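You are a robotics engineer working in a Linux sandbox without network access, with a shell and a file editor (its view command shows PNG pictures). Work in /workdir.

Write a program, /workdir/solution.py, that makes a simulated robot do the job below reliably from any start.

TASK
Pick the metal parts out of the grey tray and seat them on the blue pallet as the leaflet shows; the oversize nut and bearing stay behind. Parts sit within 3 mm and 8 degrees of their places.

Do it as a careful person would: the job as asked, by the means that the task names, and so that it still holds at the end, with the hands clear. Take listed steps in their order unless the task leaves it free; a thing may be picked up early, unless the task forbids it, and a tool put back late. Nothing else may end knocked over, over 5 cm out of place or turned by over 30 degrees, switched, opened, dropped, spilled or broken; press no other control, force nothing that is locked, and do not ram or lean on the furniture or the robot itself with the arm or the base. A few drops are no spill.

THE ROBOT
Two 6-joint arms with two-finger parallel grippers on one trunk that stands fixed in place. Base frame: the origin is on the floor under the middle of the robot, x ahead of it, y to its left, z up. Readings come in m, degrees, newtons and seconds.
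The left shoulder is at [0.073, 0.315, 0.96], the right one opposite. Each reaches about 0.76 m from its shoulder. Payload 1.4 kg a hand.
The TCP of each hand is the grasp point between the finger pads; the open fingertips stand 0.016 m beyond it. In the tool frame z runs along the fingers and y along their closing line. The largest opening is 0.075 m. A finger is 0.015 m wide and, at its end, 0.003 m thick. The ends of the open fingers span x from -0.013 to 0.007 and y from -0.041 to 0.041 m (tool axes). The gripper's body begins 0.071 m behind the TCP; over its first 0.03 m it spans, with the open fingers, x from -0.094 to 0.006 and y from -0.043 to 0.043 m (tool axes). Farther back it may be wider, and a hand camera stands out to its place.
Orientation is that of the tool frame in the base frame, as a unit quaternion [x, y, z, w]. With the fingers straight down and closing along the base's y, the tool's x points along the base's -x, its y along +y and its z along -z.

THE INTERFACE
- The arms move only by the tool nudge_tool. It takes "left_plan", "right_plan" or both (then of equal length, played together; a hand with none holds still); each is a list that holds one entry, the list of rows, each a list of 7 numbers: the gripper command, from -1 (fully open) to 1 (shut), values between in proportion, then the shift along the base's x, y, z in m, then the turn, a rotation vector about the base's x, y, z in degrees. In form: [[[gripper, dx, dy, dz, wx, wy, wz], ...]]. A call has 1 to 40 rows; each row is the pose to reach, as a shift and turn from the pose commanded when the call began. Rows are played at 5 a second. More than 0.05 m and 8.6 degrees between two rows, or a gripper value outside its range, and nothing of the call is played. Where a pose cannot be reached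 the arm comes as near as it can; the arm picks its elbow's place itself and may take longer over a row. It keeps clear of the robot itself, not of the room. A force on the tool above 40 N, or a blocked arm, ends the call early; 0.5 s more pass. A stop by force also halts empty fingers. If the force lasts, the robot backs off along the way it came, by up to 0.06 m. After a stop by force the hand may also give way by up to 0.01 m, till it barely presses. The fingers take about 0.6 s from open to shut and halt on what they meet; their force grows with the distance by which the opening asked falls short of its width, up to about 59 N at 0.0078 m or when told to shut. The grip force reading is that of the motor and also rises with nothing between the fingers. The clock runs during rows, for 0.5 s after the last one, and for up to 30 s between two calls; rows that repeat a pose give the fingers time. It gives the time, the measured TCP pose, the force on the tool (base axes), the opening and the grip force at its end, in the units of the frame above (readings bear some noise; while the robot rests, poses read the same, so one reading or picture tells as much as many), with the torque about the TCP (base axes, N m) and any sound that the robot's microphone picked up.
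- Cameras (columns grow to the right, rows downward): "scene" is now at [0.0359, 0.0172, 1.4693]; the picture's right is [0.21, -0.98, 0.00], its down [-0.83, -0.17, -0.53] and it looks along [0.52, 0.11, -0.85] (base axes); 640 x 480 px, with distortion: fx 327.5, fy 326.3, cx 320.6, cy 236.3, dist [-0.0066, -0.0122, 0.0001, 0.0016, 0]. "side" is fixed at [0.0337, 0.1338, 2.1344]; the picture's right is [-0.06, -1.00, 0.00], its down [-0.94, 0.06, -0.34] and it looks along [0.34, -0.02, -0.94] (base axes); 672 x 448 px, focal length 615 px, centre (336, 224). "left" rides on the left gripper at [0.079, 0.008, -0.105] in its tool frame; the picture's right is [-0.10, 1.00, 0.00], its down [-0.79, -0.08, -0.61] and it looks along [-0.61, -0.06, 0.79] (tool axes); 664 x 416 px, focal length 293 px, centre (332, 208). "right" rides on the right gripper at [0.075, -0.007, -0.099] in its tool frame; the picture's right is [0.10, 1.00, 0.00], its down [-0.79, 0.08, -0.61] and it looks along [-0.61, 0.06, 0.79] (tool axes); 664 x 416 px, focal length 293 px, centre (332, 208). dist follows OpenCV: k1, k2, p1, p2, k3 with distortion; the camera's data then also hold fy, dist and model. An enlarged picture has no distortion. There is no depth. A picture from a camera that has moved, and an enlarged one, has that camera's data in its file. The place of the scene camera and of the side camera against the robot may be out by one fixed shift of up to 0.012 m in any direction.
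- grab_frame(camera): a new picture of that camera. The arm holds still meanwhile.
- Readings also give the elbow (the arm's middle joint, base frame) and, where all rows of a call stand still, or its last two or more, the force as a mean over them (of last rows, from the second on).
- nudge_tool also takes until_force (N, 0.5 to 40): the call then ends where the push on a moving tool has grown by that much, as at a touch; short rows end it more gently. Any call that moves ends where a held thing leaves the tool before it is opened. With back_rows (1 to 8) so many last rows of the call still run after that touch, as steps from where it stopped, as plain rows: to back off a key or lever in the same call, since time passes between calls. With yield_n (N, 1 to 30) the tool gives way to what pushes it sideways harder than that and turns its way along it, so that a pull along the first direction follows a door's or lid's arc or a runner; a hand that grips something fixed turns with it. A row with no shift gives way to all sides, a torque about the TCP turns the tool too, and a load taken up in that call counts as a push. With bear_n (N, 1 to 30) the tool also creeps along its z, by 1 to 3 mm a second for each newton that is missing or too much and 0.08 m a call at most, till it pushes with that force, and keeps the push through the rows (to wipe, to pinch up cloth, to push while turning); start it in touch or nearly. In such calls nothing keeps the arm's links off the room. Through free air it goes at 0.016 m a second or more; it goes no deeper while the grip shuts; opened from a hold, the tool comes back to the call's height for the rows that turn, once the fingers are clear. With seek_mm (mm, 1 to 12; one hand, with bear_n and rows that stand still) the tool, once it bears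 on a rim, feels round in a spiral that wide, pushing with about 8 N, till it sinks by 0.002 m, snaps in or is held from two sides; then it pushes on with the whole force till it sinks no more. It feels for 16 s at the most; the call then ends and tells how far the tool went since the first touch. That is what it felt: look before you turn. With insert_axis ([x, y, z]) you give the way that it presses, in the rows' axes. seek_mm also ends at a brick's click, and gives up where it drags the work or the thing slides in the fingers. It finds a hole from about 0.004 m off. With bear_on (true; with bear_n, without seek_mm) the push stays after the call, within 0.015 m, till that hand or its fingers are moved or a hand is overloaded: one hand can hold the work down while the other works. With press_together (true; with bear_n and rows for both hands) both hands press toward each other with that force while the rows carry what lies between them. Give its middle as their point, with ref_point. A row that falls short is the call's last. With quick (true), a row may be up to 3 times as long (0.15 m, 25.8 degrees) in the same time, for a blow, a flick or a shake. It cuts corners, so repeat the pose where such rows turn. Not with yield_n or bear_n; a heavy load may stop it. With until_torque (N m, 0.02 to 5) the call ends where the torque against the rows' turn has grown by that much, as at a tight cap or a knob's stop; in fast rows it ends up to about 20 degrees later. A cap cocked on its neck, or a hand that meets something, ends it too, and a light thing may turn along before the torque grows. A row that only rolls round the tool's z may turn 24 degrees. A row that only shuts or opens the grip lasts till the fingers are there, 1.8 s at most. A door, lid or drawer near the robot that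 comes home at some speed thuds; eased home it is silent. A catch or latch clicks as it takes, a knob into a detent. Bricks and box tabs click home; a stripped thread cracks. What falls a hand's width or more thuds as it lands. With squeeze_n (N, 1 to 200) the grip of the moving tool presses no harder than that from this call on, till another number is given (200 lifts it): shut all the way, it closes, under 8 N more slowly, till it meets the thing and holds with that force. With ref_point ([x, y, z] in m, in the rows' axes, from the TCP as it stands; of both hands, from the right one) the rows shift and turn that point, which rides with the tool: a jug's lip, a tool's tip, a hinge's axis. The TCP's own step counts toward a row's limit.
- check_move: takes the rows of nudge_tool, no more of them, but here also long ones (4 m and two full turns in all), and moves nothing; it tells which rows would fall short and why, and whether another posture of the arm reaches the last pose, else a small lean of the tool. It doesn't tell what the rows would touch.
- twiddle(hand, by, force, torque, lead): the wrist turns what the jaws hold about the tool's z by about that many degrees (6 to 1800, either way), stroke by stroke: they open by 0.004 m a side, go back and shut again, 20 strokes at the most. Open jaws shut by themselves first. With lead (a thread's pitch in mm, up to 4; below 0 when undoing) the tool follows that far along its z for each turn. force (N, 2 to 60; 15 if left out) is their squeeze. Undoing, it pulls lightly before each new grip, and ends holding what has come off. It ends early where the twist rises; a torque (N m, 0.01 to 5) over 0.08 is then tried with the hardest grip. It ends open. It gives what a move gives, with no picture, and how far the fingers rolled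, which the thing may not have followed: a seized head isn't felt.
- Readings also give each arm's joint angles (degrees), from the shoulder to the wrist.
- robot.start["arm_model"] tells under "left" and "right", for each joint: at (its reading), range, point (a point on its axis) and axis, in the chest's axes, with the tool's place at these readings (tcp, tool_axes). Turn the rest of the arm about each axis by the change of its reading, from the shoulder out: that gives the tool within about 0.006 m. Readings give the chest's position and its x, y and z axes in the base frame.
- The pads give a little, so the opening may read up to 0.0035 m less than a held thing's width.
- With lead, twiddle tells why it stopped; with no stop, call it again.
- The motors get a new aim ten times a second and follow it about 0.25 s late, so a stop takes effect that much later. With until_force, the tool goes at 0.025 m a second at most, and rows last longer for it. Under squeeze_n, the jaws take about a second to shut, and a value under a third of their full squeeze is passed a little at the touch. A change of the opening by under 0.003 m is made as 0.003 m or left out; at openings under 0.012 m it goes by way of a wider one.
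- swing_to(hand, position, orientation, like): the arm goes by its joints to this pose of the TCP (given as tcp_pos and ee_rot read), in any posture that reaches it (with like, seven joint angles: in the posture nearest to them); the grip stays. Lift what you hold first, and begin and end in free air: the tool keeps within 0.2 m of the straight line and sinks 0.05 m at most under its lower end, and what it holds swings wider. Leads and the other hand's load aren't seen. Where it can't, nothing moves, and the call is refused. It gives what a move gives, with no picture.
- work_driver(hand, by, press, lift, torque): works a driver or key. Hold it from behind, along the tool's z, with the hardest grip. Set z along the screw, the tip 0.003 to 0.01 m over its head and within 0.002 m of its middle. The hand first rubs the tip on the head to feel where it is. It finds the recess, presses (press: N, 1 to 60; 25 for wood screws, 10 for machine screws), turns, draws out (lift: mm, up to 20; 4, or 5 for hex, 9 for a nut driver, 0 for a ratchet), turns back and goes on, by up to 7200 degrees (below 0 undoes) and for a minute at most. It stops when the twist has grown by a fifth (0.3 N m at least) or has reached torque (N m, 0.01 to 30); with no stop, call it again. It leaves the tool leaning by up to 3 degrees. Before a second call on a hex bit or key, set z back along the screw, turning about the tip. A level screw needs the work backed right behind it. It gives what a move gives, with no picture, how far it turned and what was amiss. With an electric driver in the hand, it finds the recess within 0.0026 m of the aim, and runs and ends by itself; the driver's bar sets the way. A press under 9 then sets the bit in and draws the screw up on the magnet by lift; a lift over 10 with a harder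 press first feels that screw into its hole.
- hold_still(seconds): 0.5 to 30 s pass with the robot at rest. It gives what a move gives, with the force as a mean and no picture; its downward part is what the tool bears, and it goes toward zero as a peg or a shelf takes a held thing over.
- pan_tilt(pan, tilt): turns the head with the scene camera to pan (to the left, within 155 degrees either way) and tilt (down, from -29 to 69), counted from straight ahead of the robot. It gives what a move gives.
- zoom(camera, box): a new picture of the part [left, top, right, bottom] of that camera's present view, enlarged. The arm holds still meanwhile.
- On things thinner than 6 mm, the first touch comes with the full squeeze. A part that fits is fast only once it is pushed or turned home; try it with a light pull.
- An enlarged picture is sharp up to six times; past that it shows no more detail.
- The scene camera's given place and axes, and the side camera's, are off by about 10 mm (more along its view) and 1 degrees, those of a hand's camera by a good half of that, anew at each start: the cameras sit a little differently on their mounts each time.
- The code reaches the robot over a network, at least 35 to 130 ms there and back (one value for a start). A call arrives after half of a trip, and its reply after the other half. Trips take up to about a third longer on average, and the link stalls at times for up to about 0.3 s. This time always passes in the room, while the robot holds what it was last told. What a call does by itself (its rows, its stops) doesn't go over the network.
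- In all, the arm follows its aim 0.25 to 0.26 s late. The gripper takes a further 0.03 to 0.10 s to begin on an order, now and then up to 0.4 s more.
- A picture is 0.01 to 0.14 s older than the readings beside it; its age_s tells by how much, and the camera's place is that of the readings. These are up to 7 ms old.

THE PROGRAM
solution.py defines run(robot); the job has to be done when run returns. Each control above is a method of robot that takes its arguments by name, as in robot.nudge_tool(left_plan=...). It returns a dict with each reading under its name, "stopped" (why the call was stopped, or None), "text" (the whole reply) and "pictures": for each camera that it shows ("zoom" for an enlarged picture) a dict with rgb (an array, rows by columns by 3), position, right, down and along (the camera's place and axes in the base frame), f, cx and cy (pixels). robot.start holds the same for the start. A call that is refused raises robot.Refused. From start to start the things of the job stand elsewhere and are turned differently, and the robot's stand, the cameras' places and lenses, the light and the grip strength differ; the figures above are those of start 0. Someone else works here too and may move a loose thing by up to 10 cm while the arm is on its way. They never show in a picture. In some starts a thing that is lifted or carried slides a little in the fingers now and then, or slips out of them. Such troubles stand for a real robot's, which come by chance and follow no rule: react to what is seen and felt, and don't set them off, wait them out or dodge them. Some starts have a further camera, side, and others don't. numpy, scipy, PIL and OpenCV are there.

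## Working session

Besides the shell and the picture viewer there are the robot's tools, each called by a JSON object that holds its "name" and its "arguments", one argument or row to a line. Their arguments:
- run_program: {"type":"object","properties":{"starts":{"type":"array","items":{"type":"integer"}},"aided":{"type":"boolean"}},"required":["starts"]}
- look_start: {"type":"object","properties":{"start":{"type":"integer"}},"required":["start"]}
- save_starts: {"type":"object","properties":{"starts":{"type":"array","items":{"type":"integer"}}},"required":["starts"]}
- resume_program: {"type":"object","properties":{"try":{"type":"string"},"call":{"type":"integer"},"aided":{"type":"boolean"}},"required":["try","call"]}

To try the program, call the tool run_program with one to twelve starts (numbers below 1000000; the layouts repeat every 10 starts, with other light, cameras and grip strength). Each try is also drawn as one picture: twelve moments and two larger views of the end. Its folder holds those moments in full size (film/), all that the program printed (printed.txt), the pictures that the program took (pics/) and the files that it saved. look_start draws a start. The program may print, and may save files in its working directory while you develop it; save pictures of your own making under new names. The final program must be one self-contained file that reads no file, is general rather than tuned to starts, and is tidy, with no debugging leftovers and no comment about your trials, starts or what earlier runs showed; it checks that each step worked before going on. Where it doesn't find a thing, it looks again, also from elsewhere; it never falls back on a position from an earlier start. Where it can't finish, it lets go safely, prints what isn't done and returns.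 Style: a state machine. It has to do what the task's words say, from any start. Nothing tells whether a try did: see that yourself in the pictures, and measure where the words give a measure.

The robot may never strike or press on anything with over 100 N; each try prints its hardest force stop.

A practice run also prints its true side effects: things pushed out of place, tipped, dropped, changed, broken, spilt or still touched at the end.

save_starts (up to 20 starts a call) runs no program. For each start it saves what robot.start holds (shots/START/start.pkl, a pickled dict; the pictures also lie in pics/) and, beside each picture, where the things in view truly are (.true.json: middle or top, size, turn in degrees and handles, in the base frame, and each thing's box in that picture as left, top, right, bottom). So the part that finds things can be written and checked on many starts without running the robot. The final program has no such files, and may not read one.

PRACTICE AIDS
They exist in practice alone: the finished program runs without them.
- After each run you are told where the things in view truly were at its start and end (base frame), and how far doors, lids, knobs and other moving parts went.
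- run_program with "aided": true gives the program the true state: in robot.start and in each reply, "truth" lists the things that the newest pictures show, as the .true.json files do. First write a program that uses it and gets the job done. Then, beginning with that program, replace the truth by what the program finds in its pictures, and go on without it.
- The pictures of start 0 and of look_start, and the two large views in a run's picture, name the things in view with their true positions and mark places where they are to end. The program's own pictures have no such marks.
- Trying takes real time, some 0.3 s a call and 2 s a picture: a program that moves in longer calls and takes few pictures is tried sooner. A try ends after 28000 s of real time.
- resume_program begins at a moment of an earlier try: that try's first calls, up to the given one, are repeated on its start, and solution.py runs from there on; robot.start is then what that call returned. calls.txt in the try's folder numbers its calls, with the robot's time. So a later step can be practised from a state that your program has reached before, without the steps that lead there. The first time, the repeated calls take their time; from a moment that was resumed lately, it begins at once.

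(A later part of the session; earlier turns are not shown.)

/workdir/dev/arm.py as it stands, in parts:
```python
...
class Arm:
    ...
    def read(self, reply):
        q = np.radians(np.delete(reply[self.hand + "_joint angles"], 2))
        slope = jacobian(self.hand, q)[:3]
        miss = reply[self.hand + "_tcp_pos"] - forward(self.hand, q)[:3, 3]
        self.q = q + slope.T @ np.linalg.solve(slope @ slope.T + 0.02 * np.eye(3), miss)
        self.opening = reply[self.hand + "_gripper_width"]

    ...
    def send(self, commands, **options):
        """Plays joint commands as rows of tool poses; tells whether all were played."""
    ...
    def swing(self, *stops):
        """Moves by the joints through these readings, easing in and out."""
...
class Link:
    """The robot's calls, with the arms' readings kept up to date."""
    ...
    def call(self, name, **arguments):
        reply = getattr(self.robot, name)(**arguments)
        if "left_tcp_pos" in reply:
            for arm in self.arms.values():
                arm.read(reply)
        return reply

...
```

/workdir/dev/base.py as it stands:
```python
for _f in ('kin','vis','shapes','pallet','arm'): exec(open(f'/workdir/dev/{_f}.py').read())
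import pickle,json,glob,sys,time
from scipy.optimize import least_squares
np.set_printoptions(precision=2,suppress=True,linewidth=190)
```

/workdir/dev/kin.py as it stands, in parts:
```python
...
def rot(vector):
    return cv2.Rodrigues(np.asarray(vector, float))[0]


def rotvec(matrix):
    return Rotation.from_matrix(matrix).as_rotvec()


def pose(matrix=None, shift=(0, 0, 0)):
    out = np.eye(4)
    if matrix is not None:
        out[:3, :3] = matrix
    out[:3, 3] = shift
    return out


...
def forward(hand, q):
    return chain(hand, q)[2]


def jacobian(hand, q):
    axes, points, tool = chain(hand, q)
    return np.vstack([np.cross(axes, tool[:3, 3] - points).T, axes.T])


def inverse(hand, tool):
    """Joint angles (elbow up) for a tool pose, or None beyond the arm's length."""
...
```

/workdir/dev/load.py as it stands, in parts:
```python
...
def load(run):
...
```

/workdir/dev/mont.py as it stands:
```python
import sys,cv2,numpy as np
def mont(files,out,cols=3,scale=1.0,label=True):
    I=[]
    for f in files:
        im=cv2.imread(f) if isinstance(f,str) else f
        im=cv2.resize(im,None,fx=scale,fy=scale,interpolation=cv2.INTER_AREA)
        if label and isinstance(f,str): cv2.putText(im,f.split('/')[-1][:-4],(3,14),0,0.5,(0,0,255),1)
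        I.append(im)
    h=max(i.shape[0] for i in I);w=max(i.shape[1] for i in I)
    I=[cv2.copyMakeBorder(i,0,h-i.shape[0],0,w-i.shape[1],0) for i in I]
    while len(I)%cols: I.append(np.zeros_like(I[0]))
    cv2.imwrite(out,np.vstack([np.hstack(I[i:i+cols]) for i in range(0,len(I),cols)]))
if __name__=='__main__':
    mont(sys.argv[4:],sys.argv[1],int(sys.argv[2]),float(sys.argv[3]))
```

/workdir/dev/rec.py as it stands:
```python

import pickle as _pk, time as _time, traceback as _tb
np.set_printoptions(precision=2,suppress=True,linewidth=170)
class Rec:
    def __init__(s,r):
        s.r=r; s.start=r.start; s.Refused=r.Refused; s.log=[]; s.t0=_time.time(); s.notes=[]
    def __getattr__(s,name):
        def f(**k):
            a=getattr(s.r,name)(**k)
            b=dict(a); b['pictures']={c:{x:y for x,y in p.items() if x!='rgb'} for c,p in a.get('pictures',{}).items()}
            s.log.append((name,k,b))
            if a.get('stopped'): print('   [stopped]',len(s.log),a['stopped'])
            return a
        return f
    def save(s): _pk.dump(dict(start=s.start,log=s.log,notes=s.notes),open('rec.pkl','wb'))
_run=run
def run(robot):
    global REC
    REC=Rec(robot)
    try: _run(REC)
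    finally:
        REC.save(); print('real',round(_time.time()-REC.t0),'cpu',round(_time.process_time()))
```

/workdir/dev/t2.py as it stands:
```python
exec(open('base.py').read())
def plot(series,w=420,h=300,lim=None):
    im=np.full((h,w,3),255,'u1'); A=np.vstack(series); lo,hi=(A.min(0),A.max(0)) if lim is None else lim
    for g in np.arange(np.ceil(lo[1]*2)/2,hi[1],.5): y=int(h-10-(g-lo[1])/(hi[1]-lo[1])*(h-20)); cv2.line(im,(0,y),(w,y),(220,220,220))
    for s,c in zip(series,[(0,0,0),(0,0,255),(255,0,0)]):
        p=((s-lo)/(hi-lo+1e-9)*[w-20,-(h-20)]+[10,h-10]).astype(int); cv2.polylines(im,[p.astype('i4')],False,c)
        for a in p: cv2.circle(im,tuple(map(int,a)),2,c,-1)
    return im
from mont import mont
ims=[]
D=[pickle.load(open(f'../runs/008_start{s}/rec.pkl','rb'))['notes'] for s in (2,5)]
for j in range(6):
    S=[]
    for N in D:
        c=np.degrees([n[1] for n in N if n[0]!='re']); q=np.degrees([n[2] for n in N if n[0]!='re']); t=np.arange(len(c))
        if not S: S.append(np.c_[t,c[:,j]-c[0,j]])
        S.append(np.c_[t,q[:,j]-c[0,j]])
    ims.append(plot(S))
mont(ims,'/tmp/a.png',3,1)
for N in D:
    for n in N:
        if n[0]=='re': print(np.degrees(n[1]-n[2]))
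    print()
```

{"name": "run_program", "arguments": {
  "starts": [2,7]
}}

```text
start 2: the program ran to its end; ended at 250 s after 193 calls; force stops 0; side effects: none; picture: runs/009_start2/film.png
truly, at the start (base frame, m): kit pallet middle [0.468, -0.264, 0.761], turned 64.0 degrees; cap screw middle [0.491, 0.262, 0.812], turned 9.0 degrees; cap screw middle [0.489, 0.036, 0.812], turned -14.0 degrees; bronze bush middle [0.566, 0.275, 0.817], turned -89.0 degrees; bronze bush middle [0.494, 0.111, 0.817], turned -89.0 degrees; shaft collar middle [0.567, 0.015, 0.811], turned 111.0 degrees; shaft collar middle [0.423, 0.146, 0.811], turned -14.0 degrees; toothed pulley middle [0.487, 0.183, 0.817], turned -89.0 degrees; ball bearing middle [0.417, 0.212, 0.811], turned -89.0 degrees; steel nut middle [0.571, 0.146, 0.811], turned -75.0 degrees; steel nut middle [0.41, 0.276, 0.811], turned -48.0 degrees; parallel key middle [0.561, 0.205, 0.81], turned -27.0 degrees; parallel key middle [0.421, 0.022, 0.81], turned 15.0 degrees; oversize nut middle [0.41, 0.088, 0.813], turned -69.0 degrees; grey picking tray middle [0.485, 0.147, 0.799], turned 1.0 degrees; oversize bearing middle [0.558, 0.081, 0.811], turned -89.0 degrees
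truly, at the end (base frame, m): kit pallet middle [0.468, -0.264, 0.761], turned 64.0 degrees; cap screw middle [0.491, 0.262, 0.812], turned 9.0 degrees; cap screw middle [0.489, 0.036, 0.812], turned -14.0 degrees; bronze bush middle [0.566, 0.275, 0.817], turned -89.0 degrees; bronze bush middle [0.494, 0.111, 0.817], turned -89.0 degrees; shaft collar middle [0.567, 0.015, 0.811], turned 111.0 degrees; shaft collar middle [0.423, 0.146, 0.811], turned -14.0 degrees; toothed pulley middle [0.487, 0.183, 0.817], turned -89.0 degrees; ball bearing middle [0.417, 0.212, 0.811], turned -89.0 degrees; steel nut middle [0.571, 0.146, 0.811], turned -75.0 degrees; steel nut middle [0.41, 0.276, 0.811], turned -48.0 degrees; parallel key middle [0.561, 0.205, 0.81], turned -27.0 degrees; parallel key middle [0.421, 0.022, 0.81], turned 15.0 degrees; leaflet middle [0.792, -0.174, 0.873], turned -89.0 degrees
0 lat [1.96 1.19 2.01 1.71 1.82 1.67] max [3.23 1.92 3.83 2.54 3.25 2.53] z [2.39 1.17 1.59 1.52 1.57 1.52]
1 lat [1.26 1.37 1.63 1.6  1.42 1.16] max [2.35 2.18 2.88 3.13 2.34 1.95] z [1.14 1.43 1.42 1.17 1.03 1.3 ]
2 lat [1.22 1.5  1.4  1.46 1.5  2.  ] max [2.25 3.5  2.56 2.68 2.23 3.72] z [1.25 1.06 1.24 1.22 1.86 1.85]
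real 98 cpu 1

start 7: the program ran to its end; ended at 245 s after 193 calls; force stops 0; side effects: none; picture: runs/009_start7/film.png
truly, at the start (base frame, m): kit pallet middle [0.433, -0.335, 0.761], turned -11.0 degrees; cap screw middle [0.47, 0.166, 0.812], turned 6.0 degrees; cap screw middle [0.458, -0.06, 0.812], turned -16.0 degrees; bronze bush middle [0.546, 0.176, 0.817], turned -92.0 degrees; bronze bush middle [0.466, 0.015, 0.817], turned -92.0 degrees; shaft collar middle [0.535, -0.084, 0.811], turned 108.0 degrees; shaft collar middle [0.397, 0.053, 0.811], turned -17.0 degrees; toothed pulley middle [0.462, 0.087, 0.817], turned -92.0 degrees; ball bearing middle [0.393, 0.119, 0.811], turned -92.0 degrees; steel nut middle [0.545, 0.046, 0.811], turned -78.0 degrees; steel nut middle [0.39, 0.183, 0.811], turned -51.0 degrees; parallel key middle [0.537, 0.106, 0.81], turned -30.0 degrees; parallel key middle [0.389, -0.071, 0.81], turned 12.0 degrees; oversize nut middle [0.381, -0.004, 0.813], turned -72.0 degrees; oversize bearing middle [0.529, -0.017, 0.811], turned -92.0 degrees; grey picking tray middle [0.459, 0.051, 0.799], turned -2.0 degrees
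truly, at the end (base frame, m): kit pallet middle [0.433, -0.335, 0.761], turned -11.0 degrees; cap screw middle [0.47, 0.166, 0.812], turned 6.0 degrees; cap screw middle [0.458, -0.06, 0.812], turned -16.0 degrees; bronze bush middle [0.546, 0.176, 0.817], turned -92.0 degrees; bronze bush middle [0.466, 0.015, 0.817], turned -92.0 degrees; shaft collar middle [0.535, -0.084, 0.811], turned 108.0 degrees; shaft collar middle [0.397, 0.053, 0.811], turned -17.0 degrees; toothed pulley middle [0.462, 0.087, 0.817], turned -92.0 degrees; ball bearing middle [0.393, 0.119, 0.811], turned -92.0 degrees; steel nut middle [0.545, 0.046, 0.811], turned -78.0 degrees; steel nut middle [0.39, 0.183, 0.811], turned -51.0 degrees; parallel key middle [0.537, 0.106, 0.81], turned -30.0 degrees; parallel key middle [0.389, -0.071, 0.81], turned 12.0 degrees; leaflet middle [0.759, -0.319, 0.873], turned -93.0 degrees; oversize bearing middle [0.529, -0.017, 0.811], turned -92.0 degrees; oversize nut middle [0.381, -0.004, 0.813], turned -72.0 degrees
0 lat [1.73 1.31 1.86 2.   1.53 2.12] max [2.89 1.74 2.94 2.84 2.2  3.29] z [1.87 1.09 0.96 0.81 1.18 1.23]
1 lat [1.8  1.7  2.36 2.01 2.36 2.3 ] max [2.67 2.45 2.91 3.29 4.37 3.17] z [0.71 1.57 1.14 1.38 0.77 1.3 ]
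2 lat [1.57 1.47 1.08 2.27 1.38 1.99] max [2.6  3.18 2.01 4.44 2.79 3.03] z [1.74 1.95 2.08 2.87 1.73 1.6 ]
real 94 cpu 1
```

```bash
cd /workdir/dev; export OMP_NUM_THREADS=1; cat > t4.py <<'E'
exec(open('t2.py').read().split('ims=[]')[0])
R=pickle.load(open('../runs/008_start2/rec.pkl','rb')); N=R['notes']; L=R['log'][-len(N):]
ims=[]
tau=np.array([jacobian('right',n[2]).T@np.r_[l[2]['right_force'],l[2]['right_wrist_torque']] for n,l in zip(N,L)])
e=np.degrees([n[1]-n[2] for n in N]); t=np.arange(len(N))
for j in range(6):
    k=np.polyfit(e[:,j],tau[:,j],1); print(j,k,k[0]*57.3)
    ims.append(plot([np.c_[t,e[:,j]],np.c_[t,(tau[:,j]-k[1])/k[0]]],w=640))
mont(ims,'/tmp/a.png',2,1)
for l in L[70:78]: print(l[0],l[2]['right_force'],l[2]['right_wrist_torque'],l[2]['right_joint angles'],l[2]['right_tcp_pos'],l[2]['time_s'])
print(L[75][2]['text'])
E
python3 t4.py
```

```text
0 [-0.56 -0.03] -32.27405341199399
1 [0.76 0.16] 43.796032857623956
2 [-2.06  0.16] -118.16058284532409
3 [1.55 0.24] 88.64621795209477
4 [0.15 0.02] 8.810865214444432
5 [-0.14 -0.01] -8.201030878950586
nudge_tool [-4.8, -0.3, -2.5] [0.0, -0.05, 0.06] [-9.8, 13.0, 0.0, 84.4, 59.9, 90.7, -0.1] [0.4366, -0.3671, 1.0069] 62.4
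nudge_tool [-3.0, -0.1, -3.3] [0.01, -0.04, 0.07] [-9.5, 13.5, 0.0, 83.7, 60.5, 91.3, 0.3] [0.4367, -0.3667, 1.0065] 63.2
nudge_tool [-2.2, -0.7, -1.3] [0.04, -0.06, 0.09] [-9.5, 13.5, 0.0, 83.7, 60.5, 91.3, 0.3] [0.4367, -0.3667, 1.0065] 64.0
nudge_tool [-4.4, -1.0, -2.2] [0.01, -0.06, 0.05] [-9.5, 13.6, 0.0, 83.7, 60.5, 91.3, 0.3] [0.4368, -0.3666, 1.0064] 64.8
hold_still [-3.3, -0.4, -2.8] [0.04, -0.01, 0.04] [-9.5, 13.6, 0.0, 83.7, 60.5, 91.3, 0.3] [0.4369, -0.3665, 1.0064] 66.3
hold_still [-2.4, -0.4, -2.0] [0.02, -0.05, 0.05] [-9.5, 13.6, 0.0, 83.6, 60.5, 91.3, 0.3] [0.437, -0.3665, 1.0065] 67.9
hold_still [-3.6, 0.3, -2.0] [0.04, -0.07, 0.09] [-9.5, 13.6, 0.0, 83.6, 60.5, 91.3, 0.3] [0.437, -0.3664, 1.0065] 69.5
nudge_tool [-3.5, -0.1, -2.5] [0.0, -0.1, 0.08] [-10.8, 12.6, 0.0, 84.8, 59.4, 90.1, -1.1] [0.4356, -0.3731, 1.0079] 70.9
time_s: 67.9
left_tcp_pos: [0.2151, 0.5033, 1.0227]
left_ee_rot: [-0.438, 0.898, 0.028, 0.043]
left_force: [1.0, 1.2, -1.1]
left_mean force: [0.69, 0.23, -0.37]
left_wrist_torque: [0.03, 0.01, 0.05]
left_gripper_width: 0.075
left_grasp_force: 0.0
left_joint angles: [-52.2, 1.4, 0.0, 92.7, 80.1, 90.7, -0.2]
left_elbow: [0.076, 0.3211, 1.2241]
right_tcp_pos: [0.437, -0.3665, 1.0065]
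right_ee_rot: [0.086, 0.977, -0.027, 0.192]
right_force: [-2.4, -0.4, -2.0]
right_mean force: [-3.68, -0.36, -2.08]
right_wrist_torque: [0.02, -0.05, 0.05]
right_gripper_width: 0.075
right_grasp_force: 0.0
right_joint angles: [-9.5, 13.6, 0.0, 83.6, 60.5, 91.3, 0.3]
right_elbow: [0.1411, -0.313, 1.217]
chest position: [0.0001, -0.0001, 0.9602]
chest axes: [[1.0, 0.0, 0.0], [0.0, 1.0, 0.0], [0.0, 0.0, 1.0]]
head pan, tilt: [-1.4, 56.2]
```

View /tmp/a.png

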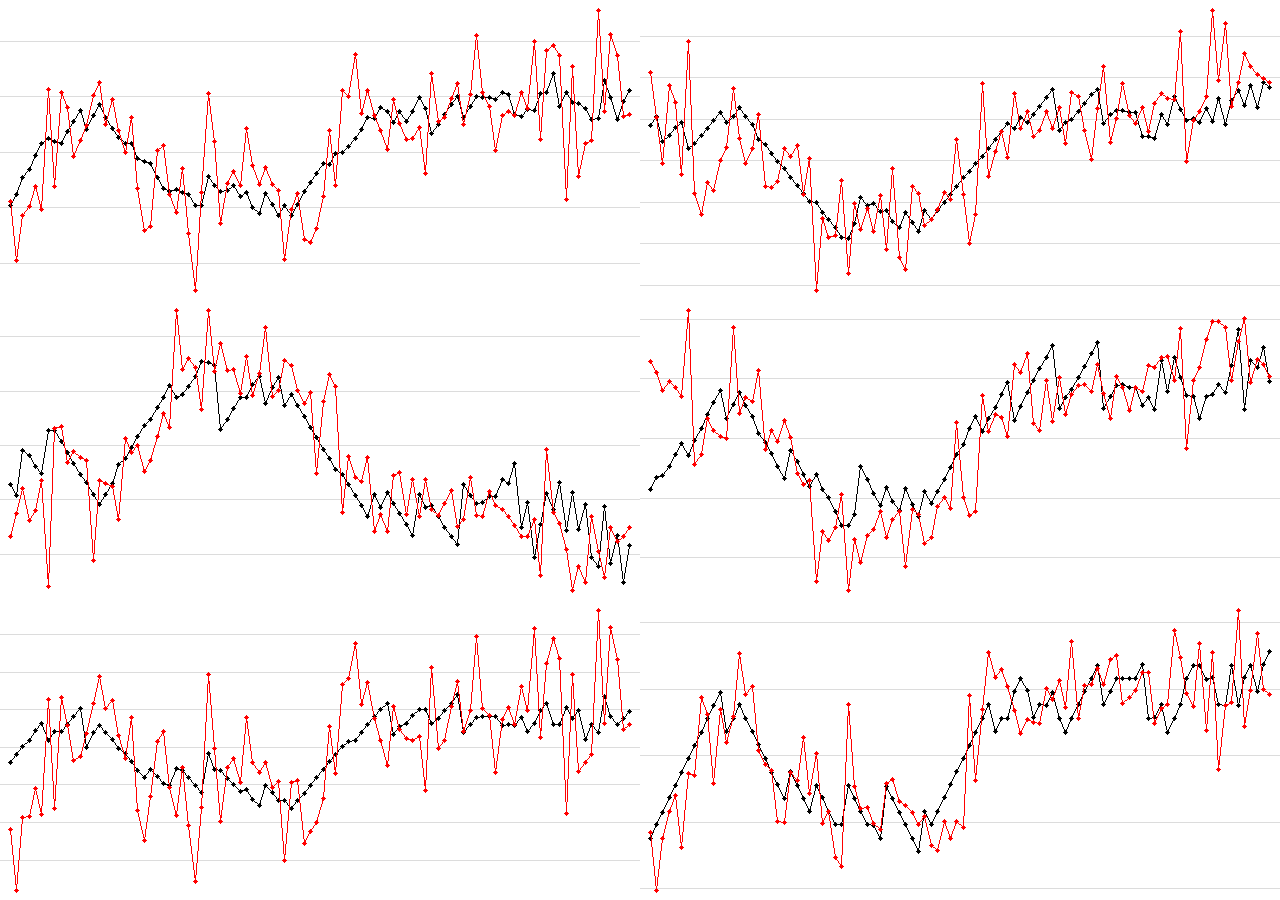

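```bash
cd /workdir/dev; cat > exp4.py <<'E'
def run(robot):
    link=Link(robot); arm=link.arms['right']
    q0=np.radians([0,12,85,60,90,0])
    link.arms['left'].swing(np.radians([-52,2,92,80,90,0]))
    arm.swing(np.radians([0,0,90,65,90,0]),q0)
    def go(tag,T):
        arm.send([inverse('right',t) for t in T]); REC.notes.append((tag,arm.command,arm.q))
    T=forward('right',arm.command)
    for tag,ax in(('y',Y),('x',X),('z',-Z)):
        T=pose(shift=.015*ax)@T; go('pre',[T])
        for k in range(24): T=pose(shift=.00025*ax)@T; go(tag,[T])
    for tag,ax in(('rz',Z),('ry',Y)):
        T=T@pose(rot(.05*ax)); go('pre',[T])
        for k in range(24): T=T@pose(rot(np.radians(.1)*ax)); go(tag,[T])
    base=arm.command.copy(); sg=np.array([1,1,-1,1,1,1])
    for k in range(16):
        t=base+np.radians(.07*k)*sg; b=t-np.radians(3)*sg*[.5,1,1,1,1,1]
        arm.send([b,b,t,t]); REC.notes.append(('one',arm.command,arm.q))
    base=arm.command.copy()
    for k in range(24):
        t=base+np.radians(.05*k)*sg; b=t-np.radians([0,0,0,0,0,5])
        arm.send([b,t]); REC.notes.append(('jolt',arm.command,arm.q))
E
cat kin.py vis.py shapes.py pallet.py arm.py exp4.py rec.py > ../solution.py
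```

```text
(no output)
```

{"name": "run_program", "arguments": {
  "starts": [2]
}}

```text
start 2: the program ran to its end; ended at 150 s after 167 calls; force stops 0; side effects: none; picture: runs/010_start2/film.png
truly, at the start (base frame, m): kit pallet middle [0.468, -0.264, 0.761], turned 64.0 degrees; cap screw middle [0.491, 0.262, 0.812], turned 9.0 degrees; cap screw middle [0.489, 0.036, 0.812], turned -14.0 degrees; bronze bush middle [0.566, 0.275, 0.817], turned -89.0 degrees; bronze bush middle [0.494, 0.111, 0.817], turned -89.0 degrees; shaft collar middle [0.567, 0.015, 0.811], turned 111.0 degrees; shaft collar middle [0.423, 0.146, 0.811], turned -14.0 degrees; toothed pulley middle [0.487, 0.183, 0.817], turned -89.0 degrees; ball bearing middle [0.417, 0.212, 0.811], turned -89.0 degrees; steel nut middle [0.571, 0.146, 0.811], turned -75.0 degrees; steel nut middle [0.41, 0.276, 0.811], turned -48.0 degrees; parallel key middle [0.561, 0.205, 0.81], turned -27.0 degrees; parallel key middle [0.421, 0.022, 0.81], turned 15.0 degrees; oversize nut middle [0.41, 0.088, 0.813], turned -69.0 degrees; grey picking tray middle [0.485, 0.147, 0.799], turned 1.0 degrees; oversize bearing middle [0.558, 0.081, 0.811], turned -89.0 degrees
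truly, at the end (base frame, m): kit pallet middle [0.468, -0.264, 0.761], turned 64.0 degrees; cap screw middle [0.491, 0.262, 0.812], turned 9.0 degrees; cap screw middle [0.489, 0.036, 0.812], turned -14.0 degrees; bronze bush middle [0.566, 0.275, 0.817], turned -89.0 degrees; bronze bush middle [0.494, 0.111, 0.817], turned -89.0 degrees; shaft collar middle [0.567, 0.015, 0.811], turned 111.0 degrees; shaft collar middle [0.423, 0.146, 0.811], turned -14.0 degrees; toothed pulley middle [0.487, 0.183, 0.817], turned -89.0 degrees; ball bearing middle [0.417, 0.212, 0.811], turned -89.0 degrees; steel nut middle [0.571, 0.146, 0.811], turned -75.0 degrees; steel nut middle [0.41, 0.276, 0.811], turned -48.0 degrees; parallel key middle [0.561, 0.205, 0.81], turned -27.0 degrees; parallel key middle [0.421, 0.022, 0.81], turned 15.0 degrees; leaflet middle [0.792, -0.174, 0.873], turned -89.0 degrees; oversize nut middle [0.41, 0.088, 0.813], turned -69.0 degrees; oversize bearing middle [0.558, 0.081, 0.811], turned -89.0 degrees
real 58 cpu 1
```

```bash
cd /workdir/dev; export OMP_NUM_THREADS=1; cat > t5.py <<'E'
exec(open('base.py').read())
R=pickle.load(open(sorted(glob.glob('../runs/*/rec.pkl'))[-1],'rb')); N=R['notes']
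for tag,c,q in N:
    A,B=forward('right',c),forward('right',q)
    print('%4s'%tag,np.degrees(c-q),(A-B)[:3,3]*1000,np.degrees(rotvec(A[:3,:3]@B[:3,:3].T)))
E
python3 t5.py
```

```text
 pre [ 0.32  0.22 -0.23 -0.08  0.35  0.29] [ 1.34  1.41 -0.08] [-0.21 -0.11 -0.08]
   y [ 0.34  0.21 -0.24 -0.08  0.38  0.42] [1.35 1.57 0.01] [-0.18 -0.12 -0.19]
   y [ 0.29  0.24 -0.24 -0.09  0.39  0.26] [ 1.43  1.02 -0.17] [-0.25 -0.1  -0.11]
   y [ 0.32  0.24 -0.24 -0.09  0.41  0.3 ] [ 1.43  1.27 -0.17] [-0.25 -0.1  -0.11]
   y [ 0.37  0.24 -0.24 -0.07  0.42  0.33] [ 1.34  1.52 -0.17] [-0.25 -0.09 -0.11]
   y [ 0.39  0.24 -0.24 -0.07  0.44  0.37] [ 1.34  1.68 -0.17] [-0.26 -0.09 -0.12]
   y [ 0.43  0.2  -0.15 -0.15  0.46  0.41] [ 1.29  1.93 -0.31] [-0.26 -0.12 -0.12]
   y [ 0.36  0.22 -0.19 -0.09  0.38  0.34] [ 1.22  1.6  -0.3 ] [-0.21 -0.08 -0.1 ]
   y [ 0.31  0.24 -0.18 -0.09  0.39  0.28] [ 1.21  1.23 -0.48] [-0.25 -0.05 -0.1 ]
   y [ 0.34  0.25 -0.18 -0.09  0.41  0.32] [ 1.21  1.39 -0.48] [-0.25 -0.04 -0.11]
   y [ 0.38  0.28 -0.23 -0.05  0.42  0.35] [ 1.26  1.64 -0.45] [-0.25 -0.03 -0.11]
   y [ 0.42  0.25 -0.19 -0.09  0.44  0.39] [ 1.21  1.89 -0.48] [-0.25 -0.04 -0.11]
   y [ 0.46  0.25 -0.19 -0.08  0.46  0.43] [ 1.21  2.14 -0.48] [-0.25 -0.04 -0.11]
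   y [ 0.49  0.26 -0.2  -0.08  0.48  0.46] [ 1.21  2.3  -0.48] [-0.26 -0.04 -0.12]
   y [ 0.36  0.27 -0.19 -0.08  0.38  0.4 ] [ 1.21  1.63 -0.57] [-0.19 -0.02 -0.16]
   y [ 0.31  0.27 -0.21 -0.08  0.39  0.34] [ 1.3   1.26 -0.48] [-0.22 -0.05 -0.15]
   y [ 0.35  0.27 -0.21 -0.08  0.4   0.38] [ 1.3   1.51 -0.48] [-0.22 -0.05 -0.15]
   y [ 0.38  0.27 -0.22 -0.08  0.43  0.41] [ 1.3   1.67 -0.48] [-0.23 -0.05 -0.17]
   y [ 0.42  0.27 -0.22 -0.08  0.44  0.45] [ 1.3   1.92 -0.48] [-0.23 -0.05 -0.17]
   y [ 0.45  0.28 -0.22 -0.08  0.46  0.48] [ 1.3   2.09 -0.48] [-0.23 -0.05 -0.18]
   y [ 0.49  0.27 -0.22 -0.06  0.48  0.52] [ 1.22  2.34 -0.48] [-0.23 -0.03 -0.18]
   y [ 0.53  0.28 -0.23 -0.06  0.49  0.56] [ 1.22  2.59 -0.48] [-0.23 -0.03 -0.18]
   y [ 0.38  0.29 -0.22 -0.06  0.4   0.39] [ 1.23  1.73 -0.58] [-0.22 -0.01 -0.14]
   y [ 0.29  0.25 -0.23 -0.03  0.43  0.33] [ 1.16  1.   -0.31] [-0.27 -0.04 -0.18]
   y [ 0.32  0.25 -0.24 -0.03  0.45  0.36] [ 1.16  1.16 -0.31] [-0.27 -0.04 -0.19]
 pre [ 0.24  0.57 -0.7   0.41  0.38  0.26] [ 1.27  0.82 -0.37] [-0.27  0.25 -0.14]
   x [ 0.23  0.63 -0.76  0.44  0.39  0.25] [ 1.44  0.73 -0.47] [-0.27  0.28 -0.16]
   x [ 0.23  0.66 -0.79  0.42  0.39  0.25] [ 1.64  0.73 -0.5 ] [-0.27  0.26 -0.16]
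   x [ 0.23  0.73 -0.87  0.43  0.39  0.25] [ 1.89  0.73 -0.59] [-0.27  0.27 -0.16]
   x [ 0.24  0.6  -0.61  0.38  0.38  0.25] [ 1.07  0.82 -1.07] [-0.27  0.35 -0.14]
   x [ 0.24  0.65 -0.68  0.41  0.38  0.25] [ 1.24  0.82 -1.08] [-0.27  0.36 -0.14]
   x [ 0.21  0.47 -0.28  0.22  0.39  0.24] [ 0.49  0.54 -1.81] [-0.28  0.39 -0.17]
   x [ 0.22  0.54 -0.34  0.25  0.38  0.24] [ 0.65  0.63 -2.  ] [-0.28  0.43 -0.15]
   x [ 0.22  0.61 -0.41  0.27  0.38  0.24] [ 0.81  0.63 -2.09] [-0.28  0.45 -0.15]
   x [ 0.21  0.67 -0.49  0.29  0.38  0.24] [ 1.06  0.63 -2.09] [-0.28  0.45 -0.15]
   x [ 0.21  0.72 -0.56  0.31  0.38  0.24] [ 1.31  0.63 -2.09] [-0.28  0.45 -0.15]
   x [ 0.2   0.69 -0.57  0.29  0.38  0.23] [ 1.41  0.54 -1.79] [-0.28  0.39 -0.16]
   x [ 0.2   0.76 -0.65  0.31  0.38  0.23] [ 1.65  0.54 -1.89] [-0.28  0.4  -0.17]
   x [ 0.2   0.55 -0.39  0.24  0.38  0.23] [ 0.82  0.53 -1.85] [-0.28  0.39 -0.16]
   x [ 0.19  0.61 -0.46  0.26  0.38  0.23] [ 1.07  0.44 -1.85] [-0.28  0.39 -0.17]
   x [ 0.19  0.67 -0.54  0.28  0.38  0.23] [ 1.32  0.44 -1.85] [-0.28  0.39 -0.17]
   x [ 0.18  0.5  -0.56  0.28  0.39  0.22] [ 1.25  0.35 -0.59] [-0.28  0.2  -0.18]
   x [ 0.15  0.57 -0.64  0.28  0.35  0.23] [ 1.58  0.28 -0.67] [-0.25  0.2  -0.2 ]
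   x [ 0.14  0.63 -0.71  0.32  0.36  0.23] [ 1.75  0.19 -0.68] [-0.25  0.21 -0.21]
   x [ 0.14  0.68 -0.79  0.33  0.36  0.23] [ 2.    0.19 -0.68] [-0.25  0.21 -0.21]
   x [ 0.13  0.74 -0.87  0.35  0.36  0.22] [ 2.25  0.19 -0.68] [-0.25  0.21 -0.21]
   x [ 0.21  0.71 -0.86  0.35  0.36  0.22] [ 2.17  0.71 -0.48] [-0.26  0.18 -0.13]
   x [ 0.08  0.63 -0.61  0.33  0.27  0.21] [ 1.31  0.04 -1.3 ] [-0.18  0.34 -0.22]
   x [ 0.14  0.69 -0.69  0.35  0.35  0.22] [ 1.56  0.19 -1.3 ] [-0.25  0.34 -0.2 ]
   x [ 0.19  0.75 -0.73  0.4   0.37  0.21] [ 1.55  0.53 -1.49] [-0.27  0.4  -0.15]
 pre [ 0.09  0.42  0.73 -0.74  0.27  0.21] [ 0.61  0.03 -5.97] [-0.18  0.39 -0.21]
   z [ 0.19  0.42  0.49 -0.7   0.37  0.21] [ 1.3   0.52 -4.72] [-0.26  0.18 -0.15]
   z [ 0.15  0.4   0.55 -0.76  0.34  0.22] [ 1.31  0.27 -4.88] [-0.24  0.17 -0.19]
   z [ 0.14  0.43  0.46 -0.59  0.35  0.22] [ 0.95  0.18 -4.79] [-0.25  0.29 -0.2 ]
   z [ 0.32  0.4   0.51 -0.54  0.36  0.22] [ 0.47  1.4  -4.87] [-0.26  0.35 -0.02]
   z [ 0.21  0.38  0.43 -0.53  0.36  0.21] [ 0.73  0.61 -4.34] [-0.26  0.27 -0.13]
   z [ 0.21  0.37  0.5  -0.58  0.36  0.21] [ 0.73  0.61 -4.59] [-0.26  0.27 -0.13]
   z [ 0.11  0.35  0.5  -0.49  0.26  0.21] [ 0.31  0.21 -4.55] [-0.17  0.35 -0.19]
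   z [ 0.12  0.35  0.56 -0.56  0.25  0.22] [ 0.39  0.3  -4.79] [-0.17  0.34 -0.18]
   z [ 0.12  0.35  0.62 -0.62  0.25  0.22] [ 0.39  0.3  -5.04] [-0.17  0.34 -0.18]
   z [ 0.1   0.34  0.67 -0.68  0.26  0.21] [ 0.48  0.12 -5.2 ] [-0.17  0.31 -0.2 ]
   z [ 0.19  0.37  0.46 -0.54  0.37  0.21] [ 0.67  0.43 -4.41] [-0.27  0.27 -0.15]
   z [ 0.1   0.37  0.52 -0.59  0.26  0.21] [ 0.68  0.12 -4.66] [-0.17  0.28 -0.2 ]
   z [ 0.11  0.35  0.58 -0.65  0.26  0.21] [ 0.68  0.21 -4.82] [-0.17  0.27 -0.19]
   z [ 0.2   0.36  0.5  -0.45  0.36  0.21] [ 0.12  0.52 -4.67] [-0.27  0.4  -0.14]
   z [ 0.1   0.34  0.3  -0.37  0.26  0.21] [ 0.58  0.12 -3.53] [-0.17  0.26 -0.2 ]
   z [ 0.1   0.35  0.35 -0.44  0.26  0.21] [ 0.66  0.12 -3.77] [-0.17  0.24 -0.2 ]
   z [ 0.1   0.33  0.41 -0.49  0.26  0.21] [ 0.66  0.12 -3.93] [-0.17  0.23 -0.2 ]
   z [ 0.1   0.33  0.47 -0.55  0.26  0.21] [ 0.66  0.12 -4.18] [-0.17  0.23 -0.2 ]
   z [ 0.1   0.32  0.52 -0.61  0.26  0.21] [ 0.67  0.12 -4.34] [-0.17  0.22 -0.2 ]
   z [ 0.1   0.32  0.58 -0.68  0.26  0.21] [ 0.75  0.12 -4.58] [-0.17  0.21 -0.2 ]
   z [ 0.12  0.32  0.48 -0.6   0.26  0.22] [ 0.8   0.3  -4.13] [-0.16  0.18 -0.18]
   z [ 0.17  0.3   0.3  -0.48  0.27  0.21] [ 0.97  0.64 -3.19] [-0.18  0.11 -0.13]
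   z [ 0.17  0.29  0.36 -0.54  0.27  0.21] [ 0.97  0.64 -3.35] [-0.18  0.1  -0.13]
   z [ 0.11  0.29  0.42 -0.6   0.26  0.21] [ 0.97  0.21 -3.6 ] [-0.16  0.1  -0.19]
 pre [ 0.    0.27  0.28 -0.23  0.22  0.68] [ 0.05 -0.11 -3.08] [ 0.05  0.31 -0.71]
  rz [-0.01  0.26  0.27 -0.23  0.22  0.77] [ 0.06 -0.11 -2.99] [ 0.09  0.29 -0.8 ]
  rz [-0.19  0.28  0.08 -0.14  0.04  0.15] [ 0.44 -1.35 -2.17] [ 0.01  0.22 -0.35]
  rz [-0.08  0.28  0.1  -0.13  0.13  0.34] [ 0.35 -0.67 -2.27] [ 0.01  0.24 -0.44]
  rz [-0.05  0.25  0.15 -0.16  0.1   0.43] [ 0.22 -0.31 -2.3 ] [ 0.06  0.23 -0.49]
  rz [-0.06  0.24  0.15 -0.16  0.1   0.52] [ 0.22 -0.31 -2.3 ] [ 0.1   0.23 -0.58]
  rz [-0.07  0.24  0.16 -0.16  0.1   0.61] [ 0.22 -0.31 -2.3 ] [ 0.14  0.23 -0.67]
  rz [-0.05  0.27  0.11 -0.13  0.12  0.69] [ 0.27 -0.15 -2.27] [ 0.15  0.24 -0.73]
  rz [-0.13  0.26  0.1  -0.13  0.1   0.69] [ 0.36 -0.68 -2.18] [ 0.17  0.22 -0.8 ]
  rz [-0.13  0.25  0.11 -0.13 -0.01  0.28] [ 0.27 -0.68 -2.18] [ 0.11  0.24 -0.38]
  rz [-0.1   0.25  0.11 -0.13  0.01  0.36] [ 0.27 -0.44 -2.18] [ 0.12  0.23 -0.43]
  rz [-0.17  0.26  0.11 -0.14 -0.01  0.46] [ 0.35 -0.78 -2.18] [ 0.18  0.22 -0.58]
  rz [-0.2   0.24  0.12 -0.13 -0.01  0.54] [ 0.28 -0.96 -2.09] [ 0.21  0.22 -0.69]
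  rz [-0.21  0.24  0.12 -0.13 -0.01  0.63] [ 0.28 -0.96 -2.09] [ 0.25  0.22 -0.79]
  rz [-0.12  0.26  0.06 -0.11  0.08  0.22] [ 0.4  -0.86 -1.97] [ 0.    0.21 -0.35]
  rz [-0.12  0.25  0.06 -0.11  0.07  0.31] [ 0.4  -0.77 -1.87] [ 0.05  0.19 -0.43]
  rz [-0.13  0.25  0.06 -0.12  0.07  0.4 ] [ 0.49 -0.77 -1.87] [ 0.09  0.18 -0.52]
  rz [-0.12  0.28 -0.35  0.01  0.06  0.49] [ 1.55 -0.58 -0.03] [ 0.14 -0.07 -0.6 ]
  rz [-0.05  0.23 -0.28 -0.05  0.06  0.68] [1.46 0.03 0.01] [ 0.22 -0.11 -0.7 ]
  rz [-0.07  0.21 -0.28  0.05  0.06  0.67] [ 1.06 -0.07  0.09] [ 0.21 -0.03 -0.7 ]
  rz [-0.14  0.2  -0.28  0.05 -0.06  0.36] [ 1.06 -0.5   0.09] [ 0.2  -0.03 -0.45]
  rz [-0.07  0.21 -0.27  0.04  0.04  0.45] [ 1.05 -0.19  0.  ] [ 0.14 -0.02 -0.5 ]
  rz [-0.08  0.21 -0.27  0.04  0.03  0.54] [ 1.05 -0.19  0.  ] [ 0.18 -0.02 -0.59]
  rz [-0.09  0.22 -0.26  0.04  0.03  0.63] [ 1.05 -0.19 -0.09] [ 0.22 -0.01 -0.68]
  rz [-0.09  0.21 -0.26  0.04  0.02  0.72] [ 1.05 -0.1   0.  ] [ 0.27 -0.03 -0.76]
 pre [-0.16  0.83 -0.98  0.55 -0.1   0.63] [ 1.94 -0.29 -0.9 ] [ 0.29  0.4  -0.72]
  ry [-0.15  0.94 -1.13  0.7  -0.11  0.63] [ 1.93 -0.2  -0.99] [ 0.31  0.51 -0.7 ]
  ry [-0.16  1.03 -1.27  0.86 -0.13  0.62] [ 1.85 -0.2  -0.99] [ 0.31  0.62 -0.7 ]
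  ry [-0.11  0.85 -1.04  0.89 -0.12  0.62] [ 0.71  0.04 -0.98] [ 0.3   0.7  -0.65]
  ry [-0.08  0.35 -0.24  0.2  -0.05  0.62] [ 0.29  0.1  -1.27] [ 0.25  0.31 -0.64]
  ry [-0.06  0.44 -0.4   0.35 -0.08  0.51] [ 0.29  0.19 -1.18] [ 0.23  0.4  -0.52]
  ry [-0.07  0.54 -0.55  0.51 -0.09  0.51] [ 0.29  0.19 -1.18] [ 0.24  0.5  -0.52]
  ry [-0.07  0.63 -0.65  0.62 -0.11  0.51] [ 0.24  0.19 -1.3 ] [ 0.25  0.6  -0.52]
  ry [-0.09  0.7  -0.79  0.81 -0.12  0.5 ] [ 0.    0.1  -1.22] [ 0.25  0.72 -0.52]
  ry [-0.05  0.83 -0.87  0.72 -0.15  0.5 ] [ 0.74  0.46 -1.6 ] [ 0.28  0.68 -0.48]
  ry [-0.08  0.48 -0.31  0.03 -0.11  0.49] [ 1.32  0.17 -1.65] [ 0.26  0.2  -0.5 ]
  ry [-0.08  0.48 -0.31  0.14 -0.13  0.48] [ 0.86  0.17 -1.75] [ 0.27  0.31 -0.5 ]
  ry [-0.09  0.55 -0.43  0.27 -0.14  0.48] [ 0.82  0.16 -1.69] [ 0.27  0.39 -0.5 ]
  ry [-0.1   0.66 -0.59  0.42 -0.15  0.48] [ 0.82  0.16 -1.69] [ 0.28  0.49 -0.5 ]
  ry [-0.09  0.71 -0.71  0.54 -0.17  0.47] [ 0.82  0.26 -1.52] [ 0.3   0.54 -0.48]
  ry [-0.1   0.82 -0.81  0.64 -0.19  0.47] [ 0.84  0.25 -1.82] [ 0.3   0.65 -0.48]
  ry [-0.07  0.24  0.07 -0.07 -0.11  0.37] [ 0.19  0.13 -1.9 ] [ 0.22  0.24 -0.38]
  ry [-0.1   0.36 -0.09  0.07 -0.22  0.36] [ 0.26  0.25 -1.99] [ 0.31  0.34 -0.37]
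  ry [-0.1   0.46 -0.25  0.22 -0.23  0.36] [ 0.26  0.25 -1.99] [ 0.32  0.44 -0.37]
  ry [ 0.    0.59 -0.4   0.36 -0.15  0.36] [ 0.25  0.74 -2.17] [ 0.24  0.56 -0.29]
  ry [-0.    0.69 -0.55  0.52 -0.16  0.35] [ 0.25  0.74 -2.17] [ 0.24  0.66 -0.29]
  ry [-0.01  0.8  -0.71  0.67 -0.18  0.35] [ 0.25  0.74 -2.17] [ 0.25  0.76 -0.28]
  ry [-0.06  0.9  -0.87  0.83 -0.21  0.25] [ 0.26  0.39 -2.17] [ 0.25  0.86 -0.23]
  ry [-0.    0.59 -0.33  0.19 -0.01  0.24] [ 0.77  0.23 -2.39] [ 0.07  0.44 -0.23]
  ry [-0.01  0.68 -0.5   0.34 -0.03  0.24] [ 0.77  0.23 -2.3 ] [ 0.08  0.53 -0.23]
 one [ 0.38  0.72 -0.47  0.24  0.38  0.24] [ 1.06  1.83 -2.66] [-0.3   0.48  0.04]
 one [ 0.67  0.85 -0.4   0.17  0.54  0.51] [ 1.11  3.56 -3.86] [-0.38  0.61  0.02]
 one [ 0.34  1.35 -1.3   0.7   0.51  0.28] [ 2.58  1.21 -3.  ] [-0.43  0.73 -0.08]
 one [ 0.33  0.87 -0.46 -0.06  0.27  0.15] [ 2.33  1.73 -3.52] [-0.23  0.34  0.1 ]
 one [ 0.35  1.16 -0.96  0.44  0.36  0.32] [ 2.27  1.72 -3.26] [-0.27  0.63 -0.06]
 one [ 0.37  0.99 -0.99  0.58  0.41  0.29] [ 1.72  1.72 -2.06] [-0.32  0.56 -0.03]
 one [ 0.59  0.92 -0.82  0.55  0.3   0.36] [ 1.1   3.61 -2.47] [-0.2   0.64  0.16]
 one [ 0.53  0.91 -0.84  0.52  0.25  0.33] [ 1.3   3.29 -2.21] [-0.16  0.57  0.13]
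 one [ 0.64  1.2  -1.23  0.79  0.44  0.5 ] [ 1.78  3.69 -2.37] [-0.3   0.73  0.03]
 one [ 0.73  0.78 -0.58  0.27  0.6   0.57] [ 1.29  3.91 -2.52] [-0.42  0.44  0.01]
 one [ 0.52  1.   -1.01  0.51  0.56  0.54] [ 2.04  2.54 -2.03] [-0.4   0.48 -0.16]
 one [ 0.52  1.13 -1.39  0.9   0.52  0.42] [ 1.87  2.56 -1.23] [-0.4   0.62 -0.03]
 one [ 0.61  0.83 -1.06  0.75  0.42  0.58] [ 1.11  3.57 -0.77] [-0.26  0.5  -0.07]
 one [ 0.58  0.94 -1.2   0.92  0.39  0.55] [ 0.99  3.41 -0.89] [-0.24  0.63 -0.06]
 one [ 0.43  1.   -1.08  0.59  0.27  0.62] [ 1.99  2.78 -1.67] [-0.1   0.48 -0.24]
 one [ 0.64  1.13 -1.01  0.53  0.32  0.79] [ 1.98  4.28 -2.86] [-0.11  0.62 -0.21]
jolt [ 0.49  0.77 -0.75  0.45  0.3   0.5 ] [ 1.17  3.04 -1.73] [-0.17  0.45 -0.07]
jolt [ 0.5   0.28 -0.21  0.03  0.27  0.54] [ 0.69  3.22 -0.88] [-0.11  0.08 -0.09]
jolt [ 0.46  0.26 -0.04 -0.22  0.22  0.49] [ 1.08  3.06 -1.47] [-0.07 -0.02 -0.07]
jolt [ 0.41  0.33 -0.09 -0.18  0.27  0.74] [ 1.16  2.71 -1.67] [-0.05  0.03 -0.38]
jolt [ 0.55  0.35 -0.14 -0.12  0.32  0.69] [ 1.07  3.55 -1.61] [-0.11  0.06 -0.2 ]
jolt [ 0.49  0.42 -0.19 -0.08  0.27  0.64] [ 1.14  3.21 -1.82] [-0.09  0.12 -0.2 ]
jolt [ 0.48  0.36 -0.19 -0.17  0.31  0.6 ] [ 1.48  3.02 -1.44] [-0.13 -0.02 -0.18]
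jolt [ 0.39  0.37 -0.22 -0.08  0.28  0.54] [ 1.23  2.4  -1.39] [-0.12  0.05 -0.21]
jolt [ 0.32  0.44 -0.23 -0.1   0.23  0.39] [ 1.45  1.96 -1.78] [-0.12  0.08 -0.12]
jolt [ 0.56  0.33 -0.07 -0.27  0.19  0.74] [ 1.41  4.02 -1.77] [ 0.03 -0.03 -0.2 ]
jolt [ 0.37  0.32 -0.07 -0.23  0.21  0.69] [ 1.3   2.61 -1.74] [-0.01  0.   -0.35]
jolt [ 0.44  0.39 -0.12 -0.19  0.16  0.44] [ 1.27  3.04 -1.94] [-0.03  0.06 -0.03]
jolt [ 0.5   0.34 -0.13 -0.19  0.3   0.8 ] [ 1.33  3.38 -1.55] [-0.06 -0.02 -0.34]
jolt [ 0.59  0.4  -0.18 -0.16  0.38  0.74] [ 1.39  3.68 -1.76] [-0.16  0.03 -0.23]
jolt [ 0.57  0.38 -0.12 -0.42  0.31  0.79] [ 2.26  3.89 -1.75] [-0.07 -0.2  -0.27]
jolt [ 0.63  0.42 -0.17 -0.36  0.26  0.64] [ 2.16  4.33 -1.87] [-0.06 -0.14 -0.06]
jolt [ 0.47  0.51 -0.26 -0.21  0.21  0.69] [ 1.96  3.38 -2.05] [-0.01  0.01 -0.25]
jolt [ 0.52  0.53 -0.28 -0.18  0.26  0.54] [ 1.91  3.43 -2.1 ] [-0.11  0.04 -0.07]
jolt [ 0.36  0.21  0.07 -0.37  0.12  0.49] [ 1.28  2.68 -1.58] [ 0.03 -0.11 -0.14]
jolt [ 0.42  0.28 -0.01 -0.27  0.16  0.64] [ 1.2   3.02 -1.68] [ 0.02 -0.04 -0.25]
jolt [ 0.47  0.33 -0.06 -0.22  0.21  0.79] [ 1.18  3.37 -1.79] [ 0.01  0.01 -0.35]
jolt [ 0.47  0.26 -0.02 -0.26  0.28  0.84] [ 1.18  3.25 -1.53] [-0.04 -0.07 -0.41]
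jolt [ 0.51  0.27 -0.03 -0.21  0.24  0.49] [ 0.96  3.31 -1.59] [-0.1  -0.   -0.03]
jolt [ 0.53  0.21  0.05 -0.23  0.26  0.64] [ 0.7  3.5 -1.6] [-0.08  0.   -0.16]
```

```bash
cd /workdir/dev; cat > exp4.py <<'E'
def run(robot):
    link=Link(robot); arm=link.arms['right']
    q0=np.radians([0,12,85,60,90,0])
    link.arms['left'].swing(np.radians([-52,2,92,80,90,0]))
    arm.swing(np.radians([0,0,90,65,90,0]),q0)
    def go(tag,T,hold=True):
        arm.send([inverse('right',t) for t in T]); q=arm.q
        r=link.call('hold_still',seconds=8.0); REC.notes.append((tag,arm.command,q,arm.q,r['right_mean force']))
    T=forward('right',arm.command)
    for tag,ax in(('y',Y),('z',-Z)):
        T=pose(shift=.015*ax)@T; go('pre',[T])
        for k in range(30): T=pose(shift=-.00025*ax)@T; go(tag,[T])
    print(robot.check_move(right_plan=[[[-1,.001,0,0,0,0,0]]])['text'])
E
cat kin.py vis.py shapes.py pallet.py arm.py exp4.py rec.py > ../solution.py
```

```text
(no output)
```

{"name": "run_program", "arguments": {
  "starts": [2]
}}

```text
start 2: the program ran to its end; ended at 586 s after 127 calls; force stops 0; side effects: none; picture: runs/011_start2/film.png
truly, at the start (base frame, m): kit pallet middle [0.468, -0.264, 0.761], turned 64.0 degrees; cap screw middle [0.491, 0.262, 0.812], turned 9.0 degrees; cap screw middle [0.489, 0.036, 0.812], turned -14.0 degrees; bronze bush middle [0.566, 0.275, 0.817], turned -89.0 degrees; bronze bush middle [0.494, 0.111, 0.817], turned -89.0 degrees; shaft collar middle [0.567, 0.015, 0.811], turned 111.0 degrees; shaft collar middle [0.423, 0.146, 0.811], turned -14.0 degrees; toothed pulley middle [0.487, 0.183, 0.817], turned -89.0 degrees; ball bearing middle [0.417, 0.212, 0.811], turned -89.0 degrees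; steel nut middle [0.571, 0.146, 0.811], turned -75.0 degrees; steel nut middle [0.41, 0.276, 0.811], turned -48.0 degrees; parallel key middle [0.561, 0.205, 0.81], turned -27.0 degrees; parallel key middle [0.421, 0.022, 0.81], turned 15.0 degrees; oversize nut middle [0.41, 0.088, 0.813], turned -69.0 degrees; grey picking tray middle [0.485, 0.147, 0.799], turned 1.0 degrees; oversize bearing middle [0.558, 0.081, 0.811], turned -89.0 degrees
truly, at the end (base frame, m): kit pallet middle [0.468, -0.264, 0.761], turned 64.0 degrees; cap screw middle [0.491, 0.262, 0.812], turned 9.0 degrees; cap screw middle [0.489, 0.036, 0.812], turned -14.0 degrees; bronze bush middle [0.566, 0.275, 0.817], turned -89.0 degrees; bronze bush middle [0.494, 0.111, 0.817], turned -89.0 degrees; shaft collar middle [0.567, 0.015, 0.811], turned 111.0 degrees; shaft collar middle [0.423, 0.146, 0.811], turned -14.0 degrees; toothed pulley middle [0.487, 0.183, 0.817], turned -89.0 degrees; ball bearing middle [0.417, 0.212, 0.811], turned -89.0 degrees; steel nut middle [0.571, 0.146, 0.811], turned -75.0 degrees; steel nut middle [0.41, 0.276, 0.811], turned -48.0 degrees; parallel key middle [0.561, 0.205, 0.81], turned -27.0 degrees; parallel key middle [0.421, 0.022, 0.81], turned 15.0 degrees; leaflet middle [0.792, -0.174, 0.873], turned -89.0 degrees; oversize nut middle [0.41, 0.088, 0.813], turned -69.0 degrees; oversize bearing middle [0.558, 0.081, 0.811], turned -89.0 degrees
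every row is in reach
real 170 cpu 1
```

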